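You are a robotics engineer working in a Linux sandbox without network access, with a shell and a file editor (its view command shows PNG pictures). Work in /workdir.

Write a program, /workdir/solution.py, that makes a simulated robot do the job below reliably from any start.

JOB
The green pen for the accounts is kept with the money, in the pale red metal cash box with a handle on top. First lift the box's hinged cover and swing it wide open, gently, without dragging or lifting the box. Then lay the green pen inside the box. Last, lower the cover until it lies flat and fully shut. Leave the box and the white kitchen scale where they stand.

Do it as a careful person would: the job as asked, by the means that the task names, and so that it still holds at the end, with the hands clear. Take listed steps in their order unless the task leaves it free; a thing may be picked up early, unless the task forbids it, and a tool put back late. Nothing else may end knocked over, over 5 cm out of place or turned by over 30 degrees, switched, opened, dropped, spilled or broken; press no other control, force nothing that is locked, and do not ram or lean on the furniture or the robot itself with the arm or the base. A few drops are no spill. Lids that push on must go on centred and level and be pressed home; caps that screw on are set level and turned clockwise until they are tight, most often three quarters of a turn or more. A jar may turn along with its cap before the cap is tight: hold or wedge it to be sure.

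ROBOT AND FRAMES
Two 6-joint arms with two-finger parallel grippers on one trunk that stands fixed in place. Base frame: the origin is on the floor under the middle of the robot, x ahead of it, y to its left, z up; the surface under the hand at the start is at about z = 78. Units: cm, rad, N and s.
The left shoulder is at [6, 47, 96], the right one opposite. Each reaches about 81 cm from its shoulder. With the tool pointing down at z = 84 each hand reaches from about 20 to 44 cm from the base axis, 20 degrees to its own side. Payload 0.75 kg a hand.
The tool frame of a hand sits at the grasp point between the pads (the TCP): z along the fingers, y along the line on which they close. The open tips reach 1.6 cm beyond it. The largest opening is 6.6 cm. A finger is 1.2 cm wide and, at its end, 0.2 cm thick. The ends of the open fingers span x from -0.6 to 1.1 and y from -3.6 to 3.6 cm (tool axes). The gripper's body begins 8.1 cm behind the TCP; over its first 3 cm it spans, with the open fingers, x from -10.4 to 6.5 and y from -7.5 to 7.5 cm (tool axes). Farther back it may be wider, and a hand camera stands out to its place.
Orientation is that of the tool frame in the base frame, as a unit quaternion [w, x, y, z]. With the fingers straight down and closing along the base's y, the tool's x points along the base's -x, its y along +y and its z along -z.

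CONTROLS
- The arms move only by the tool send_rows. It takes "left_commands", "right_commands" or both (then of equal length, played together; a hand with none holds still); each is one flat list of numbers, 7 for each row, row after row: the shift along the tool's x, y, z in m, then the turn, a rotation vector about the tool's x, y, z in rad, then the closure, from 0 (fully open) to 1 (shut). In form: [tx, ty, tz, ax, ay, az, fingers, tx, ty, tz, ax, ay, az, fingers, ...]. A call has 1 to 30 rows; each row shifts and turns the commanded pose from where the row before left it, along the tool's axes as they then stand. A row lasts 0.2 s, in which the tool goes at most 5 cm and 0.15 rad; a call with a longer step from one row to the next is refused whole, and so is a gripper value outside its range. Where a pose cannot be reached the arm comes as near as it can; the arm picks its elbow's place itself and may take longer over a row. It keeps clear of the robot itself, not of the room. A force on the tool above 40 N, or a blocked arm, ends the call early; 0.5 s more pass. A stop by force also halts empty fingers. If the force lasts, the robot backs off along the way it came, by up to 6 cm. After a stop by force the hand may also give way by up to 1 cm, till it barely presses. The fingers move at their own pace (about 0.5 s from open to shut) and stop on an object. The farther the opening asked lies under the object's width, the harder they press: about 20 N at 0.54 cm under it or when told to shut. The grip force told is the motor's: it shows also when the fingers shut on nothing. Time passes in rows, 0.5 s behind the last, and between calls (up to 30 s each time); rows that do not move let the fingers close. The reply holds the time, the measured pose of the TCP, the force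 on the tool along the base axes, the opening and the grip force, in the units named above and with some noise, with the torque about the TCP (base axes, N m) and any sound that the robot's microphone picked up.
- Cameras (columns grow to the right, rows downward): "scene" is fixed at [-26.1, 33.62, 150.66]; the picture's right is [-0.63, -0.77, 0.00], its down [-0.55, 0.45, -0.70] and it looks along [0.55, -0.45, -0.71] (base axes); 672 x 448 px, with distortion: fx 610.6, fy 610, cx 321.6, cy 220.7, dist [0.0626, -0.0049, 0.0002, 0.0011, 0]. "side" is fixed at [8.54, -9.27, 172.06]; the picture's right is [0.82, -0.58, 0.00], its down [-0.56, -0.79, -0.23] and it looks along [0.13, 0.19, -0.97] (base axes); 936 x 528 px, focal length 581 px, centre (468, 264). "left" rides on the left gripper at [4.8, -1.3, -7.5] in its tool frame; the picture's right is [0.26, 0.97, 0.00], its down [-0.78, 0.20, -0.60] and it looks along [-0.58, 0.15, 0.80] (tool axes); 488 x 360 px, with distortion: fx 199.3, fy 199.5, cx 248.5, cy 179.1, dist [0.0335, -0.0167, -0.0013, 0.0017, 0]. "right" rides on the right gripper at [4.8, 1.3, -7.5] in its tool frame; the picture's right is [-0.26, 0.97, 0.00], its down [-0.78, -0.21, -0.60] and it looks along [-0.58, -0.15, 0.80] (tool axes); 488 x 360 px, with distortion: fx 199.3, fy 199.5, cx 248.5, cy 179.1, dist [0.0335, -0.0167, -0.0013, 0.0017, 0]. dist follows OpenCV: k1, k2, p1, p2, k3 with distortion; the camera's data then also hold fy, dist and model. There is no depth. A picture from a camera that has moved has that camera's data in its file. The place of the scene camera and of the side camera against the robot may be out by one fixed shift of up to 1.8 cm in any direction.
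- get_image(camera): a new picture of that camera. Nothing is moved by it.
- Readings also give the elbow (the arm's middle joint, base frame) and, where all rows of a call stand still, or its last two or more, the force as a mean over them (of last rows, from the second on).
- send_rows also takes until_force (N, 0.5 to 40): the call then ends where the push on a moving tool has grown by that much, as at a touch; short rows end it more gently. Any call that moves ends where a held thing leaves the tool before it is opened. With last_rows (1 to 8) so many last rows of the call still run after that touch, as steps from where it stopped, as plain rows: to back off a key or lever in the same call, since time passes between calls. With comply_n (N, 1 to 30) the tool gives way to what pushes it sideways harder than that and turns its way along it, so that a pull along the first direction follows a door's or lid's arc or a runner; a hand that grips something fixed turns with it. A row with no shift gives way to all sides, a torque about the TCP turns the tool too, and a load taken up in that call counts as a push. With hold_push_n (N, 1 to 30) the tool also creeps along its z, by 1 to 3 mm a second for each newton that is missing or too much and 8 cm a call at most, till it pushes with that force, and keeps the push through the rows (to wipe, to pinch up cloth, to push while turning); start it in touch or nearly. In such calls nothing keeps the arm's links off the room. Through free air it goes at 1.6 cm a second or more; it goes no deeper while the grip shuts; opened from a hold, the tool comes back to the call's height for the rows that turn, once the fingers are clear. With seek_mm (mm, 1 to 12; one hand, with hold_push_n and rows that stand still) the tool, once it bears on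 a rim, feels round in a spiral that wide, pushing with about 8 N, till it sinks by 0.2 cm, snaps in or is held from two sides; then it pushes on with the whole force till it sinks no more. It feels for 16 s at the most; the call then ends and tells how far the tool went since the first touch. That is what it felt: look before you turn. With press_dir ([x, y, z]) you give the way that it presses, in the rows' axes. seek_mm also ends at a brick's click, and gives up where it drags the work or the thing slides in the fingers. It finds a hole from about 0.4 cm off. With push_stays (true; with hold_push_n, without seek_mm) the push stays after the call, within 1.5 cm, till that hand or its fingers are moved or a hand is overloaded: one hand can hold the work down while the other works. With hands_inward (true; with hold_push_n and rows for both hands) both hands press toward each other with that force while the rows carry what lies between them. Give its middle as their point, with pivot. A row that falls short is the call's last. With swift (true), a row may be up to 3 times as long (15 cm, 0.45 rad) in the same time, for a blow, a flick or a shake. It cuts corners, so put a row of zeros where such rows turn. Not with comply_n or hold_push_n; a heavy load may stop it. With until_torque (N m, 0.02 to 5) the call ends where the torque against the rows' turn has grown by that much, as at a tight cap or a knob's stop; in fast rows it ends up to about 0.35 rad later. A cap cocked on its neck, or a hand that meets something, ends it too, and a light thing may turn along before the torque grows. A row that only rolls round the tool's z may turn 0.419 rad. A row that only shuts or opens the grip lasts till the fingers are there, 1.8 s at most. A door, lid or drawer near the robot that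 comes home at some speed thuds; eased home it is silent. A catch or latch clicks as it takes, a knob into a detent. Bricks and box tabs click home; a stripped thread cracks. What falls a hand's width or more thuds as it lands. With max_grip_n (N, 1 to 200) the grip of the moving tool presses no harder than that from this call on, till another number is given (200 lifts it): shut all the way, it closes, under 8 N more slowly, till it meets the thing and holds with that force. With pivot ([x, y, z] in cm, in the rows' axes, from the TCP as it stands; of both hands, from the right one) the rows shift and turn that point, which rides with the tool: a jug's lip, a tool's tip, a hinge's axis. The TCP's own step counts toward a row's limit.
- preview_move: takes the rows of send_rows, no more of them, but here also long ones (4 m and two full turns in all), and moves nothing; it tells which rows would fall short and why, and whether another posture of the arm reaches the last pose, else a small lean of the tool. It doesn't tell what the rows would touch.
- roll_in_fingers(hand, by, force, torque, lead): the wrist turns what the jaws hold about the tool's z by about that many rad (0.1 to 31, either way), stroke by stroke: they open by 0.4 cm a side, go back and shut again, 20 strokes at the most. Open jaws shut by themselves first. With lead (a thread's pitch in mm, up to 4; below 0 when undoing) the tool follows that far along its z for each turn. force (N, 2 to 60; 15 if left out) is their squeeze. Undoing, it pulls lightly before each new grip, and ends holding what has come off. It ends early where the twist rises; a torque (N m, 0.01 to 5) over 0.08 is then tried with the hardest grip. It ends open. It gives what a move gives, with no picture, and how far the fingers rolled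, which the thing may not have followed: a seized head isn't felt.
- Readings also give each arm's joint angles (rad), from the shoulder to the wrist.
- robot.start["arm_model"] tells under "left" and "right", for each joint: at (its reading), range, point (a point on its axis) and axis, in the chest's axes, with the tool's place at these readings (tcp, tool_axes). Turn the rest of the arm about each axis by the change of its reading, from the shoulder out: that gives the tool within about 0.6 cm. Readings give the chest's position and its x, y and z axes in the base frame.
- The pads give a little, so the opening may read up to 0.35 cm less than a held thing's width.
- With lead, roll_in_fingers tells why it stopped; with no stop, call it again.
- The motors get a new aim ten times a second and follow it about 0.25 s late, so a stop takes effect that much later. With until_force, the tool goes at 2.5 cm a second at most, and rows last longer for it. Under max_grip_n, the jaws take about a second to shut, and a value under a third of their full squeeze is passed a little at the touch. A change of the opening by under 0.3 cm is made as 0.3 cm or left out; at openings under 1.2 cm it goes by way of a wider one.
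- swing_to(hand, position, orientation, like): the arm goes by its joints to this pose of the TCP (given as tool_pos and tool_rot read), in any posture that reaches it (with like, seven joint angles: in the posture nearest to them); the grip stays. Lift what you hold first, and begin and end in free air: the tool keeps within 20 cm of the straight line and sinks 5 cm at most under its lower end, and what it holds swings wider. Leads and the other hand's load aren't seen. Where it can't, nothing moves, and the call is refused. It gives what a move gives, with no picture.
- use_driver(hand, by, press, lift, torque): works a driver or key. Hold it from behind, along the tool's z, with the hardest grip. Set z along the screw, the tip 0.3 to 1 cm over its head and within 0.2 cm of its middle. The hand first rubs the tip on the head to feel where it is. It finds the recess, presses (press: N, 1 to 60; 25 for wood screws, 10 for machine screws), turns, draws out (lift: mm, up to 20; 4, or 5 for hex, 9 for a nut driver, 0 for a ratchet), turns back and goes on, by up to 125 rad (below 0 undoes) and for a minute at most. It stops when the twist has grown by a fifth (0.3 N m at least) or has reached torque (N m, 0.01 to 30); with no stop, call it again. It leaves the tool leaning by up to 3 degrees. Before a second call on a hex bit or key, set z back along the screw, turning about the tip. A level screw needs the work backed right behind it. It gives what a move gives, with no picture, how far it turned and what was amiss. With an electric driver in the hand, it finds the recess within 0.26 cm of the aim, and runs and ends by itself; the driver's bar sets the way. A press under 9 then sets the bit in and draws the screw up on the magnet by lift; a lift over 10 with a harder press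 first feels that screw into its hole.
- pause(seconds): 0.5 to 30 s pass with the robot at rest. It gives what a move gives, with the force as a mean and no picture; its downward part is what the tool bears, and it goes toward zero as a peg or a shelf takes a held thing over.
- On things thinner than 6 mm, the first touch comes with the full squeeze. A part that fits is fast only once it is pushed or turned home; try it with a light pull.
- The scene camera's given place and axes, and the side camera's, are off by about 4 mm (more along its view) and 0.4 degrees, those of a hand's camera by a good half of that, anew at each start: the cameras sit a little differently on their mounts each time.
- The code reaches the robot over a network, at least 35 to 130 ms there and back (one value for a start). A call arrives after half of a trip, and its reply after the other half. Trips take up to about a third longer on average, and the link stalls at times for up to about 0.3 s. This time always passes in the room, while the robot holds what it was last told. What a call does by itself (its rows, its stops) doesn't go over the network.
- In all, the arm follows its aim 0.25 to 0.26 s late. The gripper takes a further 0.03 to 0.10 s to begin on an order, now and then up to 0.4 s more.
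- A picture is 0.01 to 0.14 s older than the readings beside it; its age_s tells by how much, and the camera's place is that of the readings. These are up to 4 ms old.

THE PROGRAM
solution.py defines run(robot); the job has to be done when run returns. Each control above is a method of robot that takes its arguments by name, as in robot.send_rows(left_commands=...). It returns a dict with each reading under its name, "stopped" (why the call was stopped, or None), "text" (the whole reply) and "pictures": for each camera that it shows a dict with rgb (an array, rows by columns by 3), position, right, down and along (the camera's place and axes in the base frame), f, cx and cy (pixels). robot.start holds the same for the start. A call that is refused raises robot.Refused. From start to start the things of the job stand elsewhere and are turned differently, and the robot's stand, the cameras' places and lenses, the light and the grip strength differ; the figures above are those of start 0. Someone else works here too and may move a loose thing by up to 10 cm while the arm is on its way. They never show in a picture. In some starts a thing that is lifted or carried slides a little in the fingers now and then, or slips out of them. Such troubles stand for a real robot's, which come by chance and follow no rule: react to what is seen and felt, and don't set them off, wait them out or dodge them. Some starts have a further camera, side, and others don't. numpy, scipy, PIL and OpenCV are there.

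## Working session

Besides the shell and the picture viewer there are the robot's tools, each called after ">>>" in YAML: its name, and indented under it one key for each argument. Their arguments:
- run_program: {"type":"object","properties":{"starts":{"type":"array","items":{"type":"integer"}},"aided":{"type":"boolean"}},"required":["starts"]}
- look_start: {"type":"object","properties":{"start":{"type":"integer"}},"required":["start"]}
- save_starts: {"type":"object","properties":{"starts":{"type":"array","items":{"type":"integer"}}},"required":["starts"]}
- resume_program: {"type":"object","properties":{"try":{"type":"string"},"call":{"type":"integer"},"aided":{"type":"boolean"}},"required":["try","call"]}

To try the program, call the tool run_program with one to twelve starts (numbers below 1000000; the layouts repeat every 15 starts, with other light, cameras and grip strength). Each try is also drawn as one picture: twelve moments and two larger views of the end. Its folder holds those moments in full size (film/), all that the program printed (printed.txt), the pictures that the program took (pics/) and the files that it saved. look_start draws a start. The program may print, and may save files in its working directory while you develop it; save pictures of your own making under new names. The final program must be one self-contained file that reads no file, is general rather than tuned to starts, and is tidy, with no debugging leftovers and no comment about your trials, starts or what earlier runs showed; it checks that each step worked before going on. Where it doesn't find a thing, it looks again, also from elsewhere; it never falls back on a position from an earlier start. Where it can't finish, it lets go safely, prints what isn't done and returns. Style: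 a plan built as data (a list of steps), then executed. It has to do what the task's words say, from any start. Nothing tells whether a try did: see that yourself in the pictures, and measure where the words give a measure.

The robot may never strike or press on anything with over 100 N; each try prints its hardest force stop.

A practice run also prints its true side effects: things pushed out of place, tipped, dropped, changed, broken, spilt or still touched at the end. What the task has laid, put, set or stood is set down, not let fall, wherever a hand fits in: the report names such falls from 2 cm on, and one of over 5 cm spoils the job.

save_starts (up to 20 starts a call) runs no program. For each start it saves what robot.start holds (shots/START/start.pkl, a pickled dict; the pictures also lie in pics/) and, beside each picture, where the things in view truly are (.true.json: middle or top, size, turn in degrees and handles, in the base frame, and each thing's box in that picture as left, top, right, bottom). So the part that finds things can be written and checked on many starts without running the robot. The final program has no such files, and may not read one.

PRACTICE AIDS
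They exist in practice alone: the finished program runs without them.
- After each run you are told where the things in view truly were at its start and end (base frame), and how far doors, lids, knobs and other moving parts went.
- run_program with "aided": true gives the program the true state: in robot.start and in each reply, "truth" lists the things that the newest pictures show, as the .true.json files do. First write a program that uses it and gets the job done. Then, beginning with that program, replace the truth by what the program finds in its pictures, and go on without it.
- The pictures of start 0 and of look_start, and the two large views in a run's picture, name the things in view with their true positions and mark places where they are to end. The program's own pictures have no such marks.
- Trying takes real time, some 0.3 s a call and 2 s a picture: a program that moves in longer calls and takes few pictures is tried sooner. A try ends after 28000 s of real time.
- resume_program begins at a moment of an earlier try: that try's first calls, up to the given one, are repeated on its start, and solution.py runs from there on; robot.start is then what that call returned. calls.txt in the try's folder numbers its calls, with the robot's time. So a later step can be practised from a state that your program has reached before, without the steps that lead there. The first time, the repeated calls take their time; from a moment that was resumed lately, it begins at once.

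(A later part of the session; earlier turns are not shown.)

View /workdir/my/t.png

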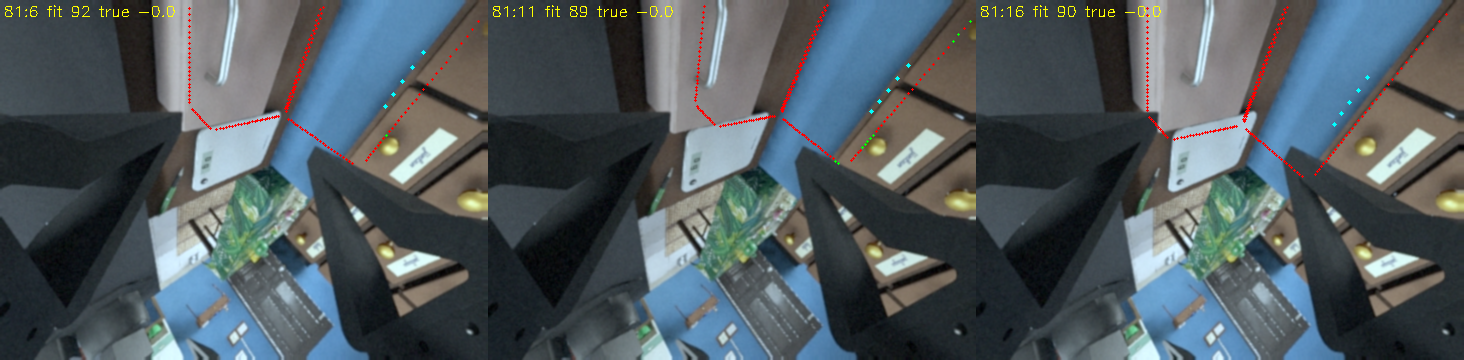

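```bash
cd /workdir && ls && wc -l src/*.py && cat src/a_head.py src/b_vision.py
```

```text
my
pics
runs
shots
solution.py
src
start0
   51 src/a_head.py
  300 src/b_vision.py
   71 src/c_pen.py
  128 src/d_hand.py
  140 src/e_poses.py
  484 src/f_job.py
 1174 total
"""Opens the cash box, lays the green pen in it and shuts it again.

The cover falls shut unless it is swung past upright, and a cabinet hangs right behind it, so
the hands share the swing: the left one moves it by the handle near shut, the right one takes
its side edge between the open fingers for the rest. The right hand also carries the pen.
Lengths are in cm. The box frame has its origin in the middle of the hinge, x backward, z up.
"""
from contextlib import suppress
from dataclasses import dataclass, field, replace
from typing import Callable, NamedTuple

import cv2
import numpy as np
from scipy.ndimage import map_coordinates
from scipy.spatial.transform import Rotation

TABLE_Z = 78.0
HINGE_HEIGHT = 6.1
BODY_LOW, BODY_HIGH = (-14.1, -9.92, -5.66), (-0.17, 9.92, -0.1)
COVER_LOW, COVER_HIGH = (-14.25, -10.0, -0.1), (-0.2, 10.0, 0.95)
BODY_ROUND, COVER_ROUND = 0.85, 0.7
HANDLE = np.array([-11.6, 0.0, 3.5])
BAR_RADIUS, BAR_REACH = 0.33, 2.0
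X, Y, Z = np.eye(3)


# ---------------------------------------------------------------- geometry

def unit(v):
    return np.asarray(v, float) / np.linalg.norm(v)


def turn(vector):
    return Rotation.from_rotvec(vector).as_matrix()


def about(axis, degrees):
    return turn(np.radians(degrees) * axis)


def turn_vector(matrix):
    return Rotation.from_matrix(matrix).as_rotvec()


def tool_axes(along, closing):
    """The orientation whose fingers point along one way and close as nearly as can be along another."""
    z = unit(along)
    y = unit(closing - z * (z @ closing))
    return np.column_stack([np.cross(y, z), y, z])


# ---------------------------------------------------------------- pictures

ROBOT_GREY = np.array([0.095, 0.08])
BOX_PINK = np.array([0.335, 0.185])


class View:
    """A picture freed of distortion. Its camera may be turned a little about `pivot`."""

    def __init__(self, picture, pivot=None):
        self.focal = np.array([picture["f"], picture.get("fy", picture["f"])])
        self.centre = np.array([picture["cx"], picture["cy"]])
        self.position = np.array(picture["position"], float)
        self.axes = np.column_stack([picture["right"], picture["down"], picture["along"]])
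        self.on_hand = pivot is not None
        self.pivot = np.array(pivot, float) if self.on_hand else self.position
        matrix = np.array([[self.focal[0], 0, self.centre[0]], [0, self.focal[1], self.centre[1]], [0, 0, 1]])
        rgb = np.asarray(picture["rgb"], np.float32)
        distortion = np.array(picture.get("dist", np.zeros(5)), float)
        maps = cv2.initUndistortRectifyMap(matrix, distortion, None, matrix, rgb.shape[1::-1], cv2.CV_32FC1)
        rgb = cv2.remap(rgb, *maps, cv2.INTER_LINEAR, borderMode=cv2.BORDER_REPLICATE)
        self.rgb = white_balanced(cv2.GaussianBlur(rgb, (0, 0), 0.7))

    def placed(self, skew):
        error = turn(skew)
        return self.pivot + error @ (self.position - self.pivot), error @ self.axes

    def project(self, points, skew):
        position, axes = self.placed(skew)
        local = (points - position) @ axes
        return local[..., :2] / np.maximum(local[..., 2:], 0.5) * self.focal + self.centre

    def on_level(self, pixels, height, skew):
        position, axes = self.placed(skew)
        rays = np.column_stack([(pixels - self.centre) / self.focal, np.ones(len(pixels))]) @ axes.T
        return position + rays * (height - position[2]) / np.minimum(rays[:, 2:], -1e-3)

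    def shows(self, pixels, margin=2):
        return np.all((pixels >= margin) & (pixels <= np.array(self.rgb.shape[1::-1]) - 1 - margin), axis=-1)

    def colours(self, pixels):
        where = [pixels[..., 1], pixels[..., 0]]
        return np.stack([map_coordinates(self.rgb[..., c], where, order=1, mode="nearest") for c in range(3)], -1)

    def lookup(self, image, pixels):
        """The values of a map of this picture at these pixels; 0 outside it."""
        index = np.clip(np.rint(pixels), 0, np.array(image.shape[::-1]) - 1).astype(int)
        return image[index[..., 1], index[..., 0]] * self.shows(pixels)


def chroma(rgb):
    """Log red over green and log green over blue, which shade hardly changes."""
    logs = np.log(rgb + 3.0)
    return logs[..., :2] - logs[..., 1:]


def white_balanced(rgb):
    """Takes out the camera's colour cast, going by the robot's own dark grey parts."""
    samples = cv2.blur(rgb, (5, 5))[::3, ::3].reshape(-1, 3)
    shades = chroma(samples[(samples[:, 1] > 12) & (samples[:, 1] < 80)])
    grey = ROBOT_GREY
    for width in (0.1, 0.07, 0.05, 0.05):
        weights = np.exp(-0.5 * np.sum(((shades - grey) / width) ** 2, axis=1))
        grey = (weights @ shades + 20 * ROBOT_GREY) / (weights.sum() + 20)
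    red, blue = 0.75 * (grey - ROBOT_GREY)
    return rgb * np.exp([-red, 0, blue]).astype(np.float32)


def vividness(rgb):
    """How much of its chroma a colour keeps: the cameras bleach what is bright."""
    return 1 - 0.64 * (rgb[..., :1] / 255) ** 2


def pinkness(rgb, shade):
    off = (chroma(rgb) - shade * vividness(rgb)) / 0.06
    return np.exp(-0.5 * np.sum(off ** 2, axis=-1)) * np.clip((rgb[..., 0] - 25) / 30, 0, 1)


def looks_like_robot(rgb):
    return (np.abs(chroma(rgb) - ROBOT_GREY + 0.02).max(axis=-1) < 0.11) & (rgb[..., 1] < 85)


# ---------------------------------------------------------------- finding the box

@dataclass
class Box:
    """The box as one camera places it. `skew` is that camera's turn from where it is read to be."""
    hinge: np.ndarray
    yaw: float = 0.0
    angle: float = 0.0
    skew: np.ndarray = field(default_factory=lambda: np.zeros(3))
    support: int = 0
    share: float = 0.0

    @property
    def trusted(self):
        return self.support >= 50 and self.share >= 0.6

    @property
    def table(self):
        return self.hinge[2] - HINGE_HEIGHT

    def axes(self, angle=0.0):
        return about(Z, self.yaw) @ about(Y, angle)

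    def point(self, local, angle=0.0):
        return self.hinge + np.asarray(local) @ self.axes(angle).T

    def local(self, point):
        return (point - self.hinge) @ self.axes()

    def holds(self, point):
        """Whether the point lies in the box or over it."""
        x, y, _ = self.local(point)
        return BODY_LOW[0] < x < BODY_HIGH[0] and abs(y) < 7


class Spread(NamedTuple):
    """How far the truth may lie from a guess at the box, in cm and degrees."""
    level: float
    height: float
    yaw: float
    angle: float
    skew: float


def rounded_block(low, high, radius):
    corners = []
    for quarter, (x, y) in enumerate([(high[0], high[1]), (low[0], high[1]), (low[0], low[1]), (high[0], low[1])]):
        middle = np.array([x, y]) - radius * np.sign([x - (low[0] + high[0]) / 2, y])
        for a in np.radians(90 * quarter + np.array([0, 45, 90])):
            corners += [[*(middle + radius * np.array([np.cos(a), np.sin(a)])), z] for z in (low[2], high[2])]
    return np.array(corners)


BODY = rounded_block(BODY_LOW, BODY_HIGH, BODY_ROUND)
COVER = rounded_block(COVER_LOW, COVER_HIGH, COVER_ROUND)


def outline(view, box):
    """Points where the box's pink ends: place in their part, whether on the cover, pixel, normal away from it."""
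    parts = [(BODY, 0.0), (COVER, box.angle)]
    corners = [view.project(box.point(block, angle), box.skew).astype(np.float32) for block, angle in parts]
    hulls = [cv2.convexHull(c, returnPoints=False)[:, 0] for c in corners]
    found = []

    def add(start, stop, part, spacing, wanted):
        count = int(np.linalg.norm(stop - start) / spacing)
        places = start + np.outer((np.arange(count) + 0.5) / max(count, 1), stop - start)
        pixels = view.project(box.point(places, parts[part][1]), box.skew)
        if count >= 3 and np.linalg.norm(pixels[-1] - pixels[0]) > 3:
            normal = unit((pixels[-1] - pixels[0]) @ [[0, -1], [1, 0]])
            found.extend([*place, part, *pixel, *normal] for place, pixel in zip(places, pixels)
                         if view.shows(pixel, 4) and wanted(pixel + normal))

    def depth_in(part, pixel):
        return cv2.pointPolygonTest(corners[part][hulls[part]], tuple(map(float, pixel)), True)

    for part, (block, _) in enumerate(parts):
        for i, j in zip(hulls[part], np.roll(hulls[part], -1)):
            add(block[i], block[j], part, 0.5, lambda pixel: depth_in(1 - part, pixel) < 0)
    sight = HANDLE - (view.position - box.hinge) @ box.axes(box.angle)
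    if sight[2] < 0 and view.focal[0] * BAR_RADIUS / np.linalg.norm(sight) > 2.5:
        for along in (Y, -Y):
            flank = HANDLE + BAR_RADIUS * unit(np.cross(sight, along))
            add(flank - BAR_REACH * along, flank + BAR_REACH * along, 1, 0.2, lambda pixel: depth_in(1, pixel) > 6)
    found = np.array(found).reshape(-1, 8)
    return found[:, :3], found[:, 3] > 0, found[:, 4:6], found[:, 6:]


def edges_near(view, pixels, normals, reach, shade):
    """Along each normal, the clearest step from pink to something else, and how clear it is."""
    offsets = np.arange(-reach - 3, reach + 3.1, 0.5)
    line = pixels[:, None] + offsets[:, None] * normals[:, None]
    sideways = (normals @ [[0, 1], [-1, 0]])[:, None]
    profile = np.mean([view.colours(line + k * sideways) for k in (-1.5, 0, 1.5)], axis=0)
    inside = (profile[:, :-12] + profile[:, 2:-10]) / 2
    outside = (profile[:, 10:-2] + profile[:, 12:]) / 2
    slope = np.linalg.norm(profile[:, 7:-5] - profile[:, 5:-7], axis=-1)
    pink_in, pink_out = pinkness(inside, shade), pinkness(outside, shade)
    darkening = np.clip(1 - outside.sum(-1) / (inside.sum(-1) + 1), 0, 1)
    clarity = np.clip(pink_in - pink_out + 0.4 * pink_in * darkening, 0, 1) * view.shows(line[:, 6:-6], 3)
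    score = np.sqrt(slope) * clarity * np.exp(-0.5 * (offsets[6:-6] / reach) ** 2)
    rows, best = np.arange(len(pixels)), score.argmax(axis=1)
    window = np.clip(best[:, None] + np.arange(-3, 4), 0, slope.shape[1] - 1)
    weights = slope[rows[:, None], window] ** 3 + 1e-9
    offset = np.sum(weights * offsets[6:-6][window], axis=1) / weights.sum(axis=1)
    hidden = looks_like_robot(outside[rows, best])
    return pixels + offset[:, None] * normals, np.where(hidden, 0, clarity[rows, best])


def cover_top(view, box):
    """Pixels spread over as much of the cover's top as is in the picture."""
    top = [[x, y, COVER_HIGH[2]] for x in np.linspace(-13, -1, 9) for y in np.linspace(-9, 9, 13)]
    pixels = view.project(box.point(top, box.angle), box.skew)
    return pixels[view.shows(pixels)]


def own_shade(view, box):
    """The colour that the box has in this picture."""
    colours = view.colours(cover_top(view, box))
    shade = BOX_PINK
    for _ in range(3):
        weights = pinkness(colours, shade)
        shade = (weights @ (chroma(colours) / vividness(colours)) + 5 * BOX_PINK) / (weights.sum() + 5)
    return shade


def has_plain_top(view, box):
    """Tells a shut cover from a raised one seen edge-on, which gives the box much the same outline."""
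    pixels = cover_top(view, box)
    pixels = pixels[~looks_like_robot(view.colours(pixels))]
    brightness = cv2.GaussianBlur(np.log(view.rgb[..., 0] + 10), (0, 0), 1.0)
    return np.sum(view.lookup(np.hypot(*np.gradient(brightness)), pixels) > 0.02) < 0.36 * len(pixels)


def fit_box(view, guess, spread, reaches=(12, 8, 5, 3, 3), prior=None):
    """Moves the guess till its outline lies on the picture's edges, keeping near the prior."""
    def values(box):
        return np.r_[box.hinge, box.yaw, box.angle, np.degrees(box.skew)]

    def boxed(v):
        return Box(v[:3], v[3], v[4], np.radians(v[5:]))

    def pixels_of(v):
        box = boxed(v)
        points = np.where(on_cover[:, None], box.point(places, box.angle), box.point(places))
        return view.project(points, box.skew)

    expected, v = values(prior or guess), values(guess)
    stiffness = np.diag(np.repeat(spread, [2, 1, 1, 1, 3]) ** -2.0)
    for reach in reaches:
        places, on_cover, pixels, normals = outline(view, boxed(v))
        if len(places) < 10:
            return replace(guess, support=0, share=0.0)
        targets, clarity = edges_near(view, pixels, normals, reach, own_shade(view, boxed(v)))
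        for scale in np.array([0.5, 0.3, 0.2, 0.15]) * reach + 0.3:
            now = pixels_of(v)
            miss = np.sum((targets - now) * normals, axis=1)
            slopes = np.column_stack([np.sum((pixels_of(v + 0.01 * e) - now) * normals, axis=1) / 0.01
                                      for e in np.eye(8)])
            weighted = slopes.T * np.minimum(clarity / 0.4, 1) / (1 + (miss / scale) ** 2) ** 2
            v = v + np.linalg.solve(weighted @ slopes + stiffness, weighted @ miss + stiffness @ (expected - v))
    agree = (clarity > 0.15) & (np.abs(miss) < 1.5)
    free = ~looks_like_robot(view.colours(pixels + 3 * normals))
    return replace(boxed(v), support=int(agree.sum()), share=agree.sum() / max(1, np.sum(agree | free)))


def search_box(view, guesses, shifts):
    """The few of these guesses, each moved by one of the shifts, that pink best fills and does not overflow."""
    rgb = cv2.GaussianBlur(view.rgb, (0, 0), 1.2)
    pink = np.where(looks_like_robot(rgb), 0, pinkness(rgb, BOX_PINK) * np.clip(rgb[..., 0] / 110, 0, 1) - 0.3)
    tiles = np.rint(shifts / 12)
    ranked = []
    for guess in guesses:
        for tile in np.unique(tiles, axis=0):
            hinges = guess.hinge + shifts[np.all(tiles == tile, axis=1)]
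            box = replace(guess, hinge=hinges.mean(axis=0))
            places, on_cover, _, normals = (part[::3] for part in outline(view, box))
            if len(places) < 5:
                continue
            rim = np.where(on_cover[:, None], box.point(places, box.angle), box.point(places))
            step = view.focal[0] / np.linalg.norm(rim - view.position, axis=1, keepdims=True) * normals
            shifted = view.project(rim + (hinges - box.hinge)[:, None], box.skew)
            scores = sum(weight * view.lookup(pink, shifted + depth * step).sum(axis=1)
                         for depth, weight in ((-3.0, 0.5), (-1.5, 0.7), (-0.6, 1), (0.6, -1), (1.5, -0.4)))
            ranked.append((scores.max(), replace(box, hinge=hinges[scores.argmax()])))
    return [box for score, box in sorted(ranked, key=lambda entry: -entry[0])[:4] if score > 0]


def lattice(first, second, span, step):
    """Shifts along two directions, up to `span` each way."""
    amounts = np.arange(-span, span + step / 2, step)
    return np.array([a * first + b * second for a in amounts for b in amounts])


def best_fit(fits):
    return max(fits, key=lambda box: box.support * box.share)


def locate_box(view, guess, spread, angles=()):
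    """The best fit near the guess, tried from each of the angles and from shifts across the line of sight."""
    sight = unit(guess.point(np.mean(BODY, axis=0)) - view.position)
    across = unit(np.cross(sight, view.axes[:, 1]))
    guesses = [replace(guess, angle=angle) for angle in {guess.angle, *angles}]
    seeds = search_box(view, guesses, lattice(across, np.cross(sight, across), 2.5 * spread.level, spread.level / 4))
    box = best_fit(fit_box(view, seed, spread, prior=guess) for seed in [*guesses, *seeds])
    for _ in range(2):
        box = best_fit([box, fit_box(view, box, spread, (24, 16, 12, 8, 5, 3, 3), guess)])
    return box


def search_table(view, angles):
    """The best fit anywhere on the table."""
    middle = np.array([47.0, 0.0, TABLE_Z + HINGE_HEIGHT])
    guesses = [Box(middle, yaw, angle) for yaw in (-10, 0, 10) for angle in angles]
    shifts = lattice(X, Y, 27, 1.0)
    spread = Spread(3.0, 1.0, 6.0, 4.0, 3.0) if view.on_hand else Spread(3.0, 0.1, 6.0, 0.5, 0.1)
    fits = [fit_box(view, seed, spread) for seed in search_box(view, guesses, shifts[np.abs(shifts[:, 0]) < 19])]
    return best_fit([guesses[0], *fits])
```

```bash
cd /workdir && cat src/c_pen.py src/d_hand.py src/e_poses.py
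```

```text
# ---------------------------------------------------------------- finding the pen

PEN_RADIUS = 0.5
BARREL_LENGTH = 8.0
BARREL_TO_MIDDLE = 2.2
GRIP_GREY = np.array([0.135, 0.115, -0.9])
SCALE_HEIGHT, BOX_FLOOR_HEIGHT = 2.0, 0.6


@dataclass
class Pen:
    """The green barrel's centre, level direction and length. `tipward` > 0: the tip lies along `way`."""
    centre: np.ndarray
    way: np.ndarray
    length: float
    tipward: float
    on_white: bool

    @property
    def middle(self):
        return self.centre + np.copysign(BARREL_TO_MIDDLE, self.tipward) * self.way

    def facing(self, direction):
        return self if self.way @ direction > 0 else replace(self, way=-self.way, tipward=-self.tipward)


def green_mask(view):
    rgb = view.rgb
    lead = rgb[..., 1] - np.maximum(rgb[..., 0], rgb[..., 2])
    return ((lead > 0.13 * rgb[..., 1] + 1.5) & (chroma(rgb)[..., 1] > 0.12)).astype(np.uint8)


def find_pens(view, skew, ground):
    """Green streaks of a barrel's size that lie alone on ground of this height, the likeliest first."""
    green = green_mask(view)
    count, labels = cv2.connectedComponents(cv2.dilate(green, np.ones((7, 7), np.uint8)))
    pens = []
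    for label in range(1, count):
        pixels = np.argwhere((labels == label) & (green > 0))[:, ::-1]
        if len(pixels) < 15:
            continue
        points = view.on_level(pixels, ground + PEN_RADIUS, skew)
        centre = points.mean(axis=0)
        way = np.linalg.svd(points - centre, full_matrices=False)[2][0]
        across = np.cross(Z, way)
        low, high = np.percentile((points - centre) @ way, [1, 99])
        width = np.ptp(np.percentile((points - centre) @ across, [5, 95]))
        if not (4.0 < high - low < 11.5 and width < 2.2):
            continue
        centre, half = centre + way * (low + high) / 2, (high - low) / 2

        def strip(start, stop, aside=0.0):
            return view.project(centre + np.outer(np.linspace(start, stop, 12), way) + aside * across, skew)

        def like_grip(line):
            colours = view.colours(line)
            shades = np.column_stack([chroma(colours), np.log((colours[:, 1] + 3) / (barrel_green + 3))])
            likeness = np.exp(-0.5 * np.sum(((shades - GRIP_GREY) / (0.08, 0.08, 0.3)) ** 2, axis=1))
            return np.mean(np.where(view.shows(line), likeness, 0.25))

        beside = np.vstack([strip(-half, half, aside) for aside in (-2.5, -1.7, 1.7, 2.5)])
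        if view.lookup(green, beside).mean() > 0.08:
            continue
        barrel_green = np.median(view.colours(strip(-half, half))[:, 1])
        ends = [like_grip(strip(*span)) - 0.7 * min(like_grip(strip(*span, aside)) for aside in (-1.2, 1.2))
                for span in ((half + 0.5, half + 2.5), (-half - 0.5, -half - 2.5))]
        on_white = np.mean(view.colours(beside).min(axis=1) > 170) > 0.7
        pens.append(Pen(centre, way, 2 * half, ends[0] - ends[1], on_white).facing(Y + 0.45 * X))
    return sorted(pens, key=lambda pen: abs(pen.length - BARREL_LENGTH) / 4 - abs(pen.tipward))


# ---------------------------------------------------------------- moving a hand

WIDEST = 6.6
FINGER_TIPS = 1.6
ROW_TURN = 0.12
SAG = 0.7
FREE_GRIP = 20


class Trouble(Exception):
    """A step did not go as it should."""


@dataclass
class Pose:
    position: np.ndarray
    axes: np.ndarray

    def shifted(self, by):
        return Pose(self.position + by, self.axes)

    def backed(self, distance):
        return self.shifted(-distance * self.axes[:, 2])


class Hand:
    """One arm. Its joints are soft, so it keeps the commanded pose (`aim`) beside the measured one."""

    def __init__(self, robot, name, readings):
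        self.robot, self.name, self.readings = robot, name, readings
        self.aim = self.pose
        self.closure = 0.0

    @property
    def pose(self):
        w, x, y, z = self.readings[f"{self.name}_tool_rot"]
        return Pose(np.array(self.readings[f"{self.name}_tool_pos"]), Rotation.from_quat([x, y, z, w]).as_matrix())

    @property
    def width(self):
        return self.readings[f"{self.name}_gripper_width"]

    @property
    def level(self):
        return self.pose.axes[2, 2] > -0.6

    @property
    def upward_force(self):
        return self.readings[f"{self.name}_wrist_force"][2]

    def view(self):
        picture = self.robot.get_image(camera=self.name)["pictures"][self.name]
        return View(picture, self.pose.position)

    def take_in(self, reply):
        self.readings.update(reply)
        if reply["stopped"]:
            self.aim = self.pose
            raise Trouble(f"the {self.name} arm was stopped: {reply['stopped']}")

    def send(self, rows, **options):
        for first in range(0, len(rows), 30):
            commands = [float(value) for row in rows[first:first + 30] for value in row]
            self.take_in(self.robot.send_rows(**{f"{self.name}_commands": commands}, **options))

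    def move(self, *path, pace=2.5, width=None, **options):
        """Commands the poses in turn, at `pace` cm a row."""
        if width is not None:
            self.closure = 1 - width / WIDEST
            options["max_grip_n"] = FREE_GRIP
        rows = []
        for goal in path:
            shift, twist = goal.position - self.aim.position, turn_vector(self.aim.axes.T @ goal.axes)
            count = int(max(np.linalg.norm(shift) / pace, np.linalg.norm(twist) / ROW_TURN)) + 1
            for row in range(count):
                axes = self.aim.axes @ turn(twist * row / count)
                rows.append([*(shift @ axes / count / 100), *(twist / count), self.closure])
            self.aim = goal
        self.send(rows, **options)

    def follow(self, *path, pace=1.0, **options):
        """Moves through the poses, allowing for how far the hand now trails its aim."""
        lead, twist = self.aim.position - self.pose.position, self.aim.axes @ self.pose.axes.T
        self.move(*(Pose(goal.position + lead, twist @ goal.axes) for goal in path), pace=pace, **options)

    def relax(self):
        """Brings the aim back to where the hand rests without creeping."""
        self.move(self.pose.shifted(SAG * Z))

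    def miss(self, goal):
        return np.linalg.norm(goal.position - self.pose.position)

    def settle(self, goal, tolerance=0.15, tries=5):
        for _ in range(tries):
            if self.miss(goal) > tolerance:
                self.follow(goal)
        if self.miss(goal) > 1.5:
            raise Trouble(f"the {self.name} hand cannot get to its place")

    def reach(self, *path, tolerance=0.15, **options):
        self.move(*path, **options)
        self.settle(path[-1], tolerance)

    def feel_down(self, step, count, limit):
        """Sinks step by step till the upward force passes the limit."""
        for _ in range(count):
            self.move(self.aim.shifted(-step * Z))
            if self.upward_force > limit:
                return

    def swing(self, goal, like):
        """Goes by the joints, to change the arm's posture."""
        x, y, z, w = map(float, Rotation.from_matrix(goal.axes).as_quat())
        self.aim = goal
        self.take_in(self.robot.swing_to(hand=self.name, position=goal.position.tolist(),
                                         orientation=[w, x, y, z], like=list(like)))

    def open(self, width, rows=3):
        """Eases the fingers to this opening."""
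        closures = np.linspace(1 - self.width / WIDEST, 1 - width / WIDEST, rows + 1)[1:].clip(0, 1)
        self.closure = closures[-1]
        self.send([[0] * 6 + [closure] for closure in closures])

    def grip(self, force):
        self.closure = 1.0
        self.send([[0] * 6 + [1.0]] * 4, max_grip_n=force)


# ---------------------------------------------------------------- where the hands go

HANDOVER = 28.0
HANDLE_TILT = 25.0
HANDLE_OPENING = 2.8
EASY_REACH = 54.0
WRIST_TO_TCP = 20.0
LEFT_SHOULDER = np.array([6.0, 47.0, 96.0])
LEFT_REST = Pose(np.array([14.0, 28.0, 104.0]), tool_axes(-Z, X))
RIGHT_REST = Pose(np.array([14.0, -40.0, 102.0]), tool_axes(-Z, -X + 0.5 * Y))
LEVEL_POSTURE = (0.8, 0.2, 0.0, 2.2, 0.0, -0.7, -1.0)
UPRIGHT_POSTURE = (1.0, -0.1, 0.0, 1.7, 0.0, 1.5, 0.2)

FORK_OPENING = 4.6
# Cover angle: the forking hand's place in the cover's frame, then its heading, pitch and roll.
FORK_TABLE = {28: (-9.8, -9.3, 0.6, 55, 19, 28),
              60: (-9.4, -8.8, 0.4, 55, 7, 52),
              80: (-8.0, -8.6, 0.3, 54, 0, 64),
              100: (-7.3, -8.5, 0.1, 53, -3, 72)}

PEN_OPENING = 2.8
PEN_LEAN = 19.0
PEN_GRIP_OFFSET = 2.2
PEN_DEPTH = 1.25
PEN_IN_BOX = np.array([-8.1, -0.6, -4.35])
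PEN_OVER_BOX = np.array([-10.3, -0.6, 4.0])
LAYING_TILT = 10.0
AMPLE_ROOM = 1.3
PLATFORM = (-50, -80, 0), (18, 80, 83.5)
CABINET = (-2.5, -80, 15), (50, 80, 100)
RAISED_COVER = (-0.5, -10, -6), (20, 10, 14.5)
BACK_OF_TABLE = (-9.5, -200, -9), (50, 200, -1)
BOX_BODY = BODY_LOW, BODY_HIGH
BOX_WALLS = [((-30, -30, -9), (-13.8, 30, -0.1)), ((-30, -30, -9), (0, -9.6, -0.1)), ((-30, 9.6, -9), (0, 30, -0.1))]


def as_read(box, position, axes):
    """The pose to ask for, so that the hand whose camera placed the box truly has these axes."""
    return Pose(position, turn(-box.skew) @ axes)


def handle_pose(box, angle, short_by=0.5):
    """The left hand on the handle, tilted clear of the cabinet and leaning as far as its reach needs."""
    for lean in range(0, 36, 2):
        upright = box.axes() @ about(Y, -HANDLE_TILT - 0.45 * lean) @ tool_axes(-Z, X)
        axes = upright @ about(Y, -lean)
        if np.linalg.norm(box.point(HANDLE, HANDOVER) - WRIST_TO_TCP * axes[:, 2] - LEFT_SHOULDER) < EASY_REACH:
            break
    return as_read(box, box.point(HANDLE, angle) - short_by * upright[:, 2], axes)


def handle_angle(box, pose):
    """The cover's angle when the left hand holds the handle in this pose."""
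    x, _, z = box.local(pose.position + box.point(HANDLE) - handle_pose(box, 0).position)
    return np.degrees(np.arctan2(z, -x) - np.arctan2(HANDLE[2], -HANDLE[0]))


def watching_pose(box):
    """The left hand out of the cover's sweep, with the body and the cover in its camera's view."""
    return Pose(box.point((-20, 0, 15)), box.axes() @ about(Y, -42) @ tool_axes(-Z, X) @ about(Y, -8))


def fork_pose(box, angle, inward=0.0):
    """The right hand with the cover's right edge loosely between its fingers."""
    *place, heading, pitch, roll = (np.interp(angle, list(FORK_TABLE), column)
                                    for column in zip(*FORK_TABLE.values()))
    axes = tool_axes(about(Z, heading) @ about(Y, pitch) @ X, -about(Y, roll) @ Z)
    return as_read(box, box.point(place + inward * X, angle), box.axes() @ axes)


def levelling_pose(box):
    """Where the right arm changes its posture, well away from the cabinet."""
    return Pose(box.point((-24, -21, 15)), fork_pose(box, HANDOVER).axes)


def pen_pose(box, middle, way, tilt):
    """The right hand on a level pen, leaning toward its shoulder and tilted about the pen."""
    axes = about(way, -tilt) @ tool_axes(-Z, np.cross(Z, way)) @ about(Y, -PEN_LEAN)
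    return as_read(box, middle - PEN_GRIP_OFFSET * way - PEN_DEPTH * axes[:, 2], axes)


def hand_outline(opening):
    """Points on the fingers, their rails, the camera with its bracket, and the wrist, in the tool frame."""
    fingers = [[side * (0.6 + back / 3), finger * (opening / 2 + 0.25 + 0.4 * back), FINGER_TIPS - back]
               for back in np.linspace(0, 6.6, 12) for side in (-1, 0, 1) for finger in (-1, 1)]
    rails = [[x, y, z] for x in (-2.8, 2.8) for y in (-7.5, 7.5) for z in (-8.1, -10.5)]
    camera = [[x, y, -8.0] for x in (-10.4, 6.5) for y in (-2.4, 2.4)]
    wrist = [[x, y, z] for x in (-3.5, 3.5) for y in (-3.5, 3.5) for z in (-17, -23)]
    return np.array(fingers + rails + camera + wrist)


def gap(points, low, high):
    """From a block to the nearest of the points; below 0 if one is in it."""
    beyond = np.maximum(low - points, points - high)
    return np.min(np.linalg.norm(np.maximum(beyond, 0), axis=1) + np.minimum(beyond.max(axis=1), 0))


def room(box, pose, tool_points, blocks):
    """The gap, up to ample, to these blocks of the box's frame, the cover, the cabinet and the robot's platform."""
    points = pose.position + tool_points @ pose.axes.T
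    gaps = [gap(box.local(points), *block) for block in (*blocks, RAISED_COVER, CABINET)]
    return min(AMPLE_ROOM, gap(points, *PLATFORM), *gaps)


def picking_room(box, pen, pose):
    return room(box, pose, hand_outline(PEN_OPENING), BOX_WALLS if box.holds(pen.middle) else [BOX_BODY])


def picking_pose(box, pen):
    """The least tilted pose on the pen that leaves the hand room."""
    poses = [pen_pose(box, pen.middle, pen.way, tilt) for tilt in sorted(range(-28, 29, 4), key=abs)]
    return max(poses, key=lambda pose: picking_room(box, pen, pose))


def drawn_inward(box, pose):
    """The pose with the pen moved in from the table's edge, as far as the box leaves room."""
    way = -about(Y, PEN_LEAN) @ X
    pen = PEN_DEPTH * Z + np.outer(PEN_GRIP_OFFSET + np.linspace(-7.5, 7.5, 11), way)
    points = np.vstack([hand_outline(2 * PEN_RADIUS), pen])
    while room(box, pose.shifted(X / 2), points, [BOX_BODY, BACK_OF_TABLE]) >= AMPLE_ROOM:
        pose = pose.shifted(X / 2)
    return pose


def laying_pose(box, place=PEN_IN_BOX):
    return pen_pose(box, box.point(place), box.axes() @ Y, LAYING_TILT)


def peering_pose(box):
    """The right hand's camera over the open box."""
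    return laying_pose(box, (-12.8, -6.6, 8.6))


def scouting_poses(box):
    """The right hand's camera over the free part of the table, stretch by stretch."""
    axes = tool_axes(-Z, -X)
    return [as_read(box, np.array([max(box.hinge[0] - 19, 23), box.hinge[1] - aside, 98.0]), axes)
            for aside in (28, 14, 42)]
```

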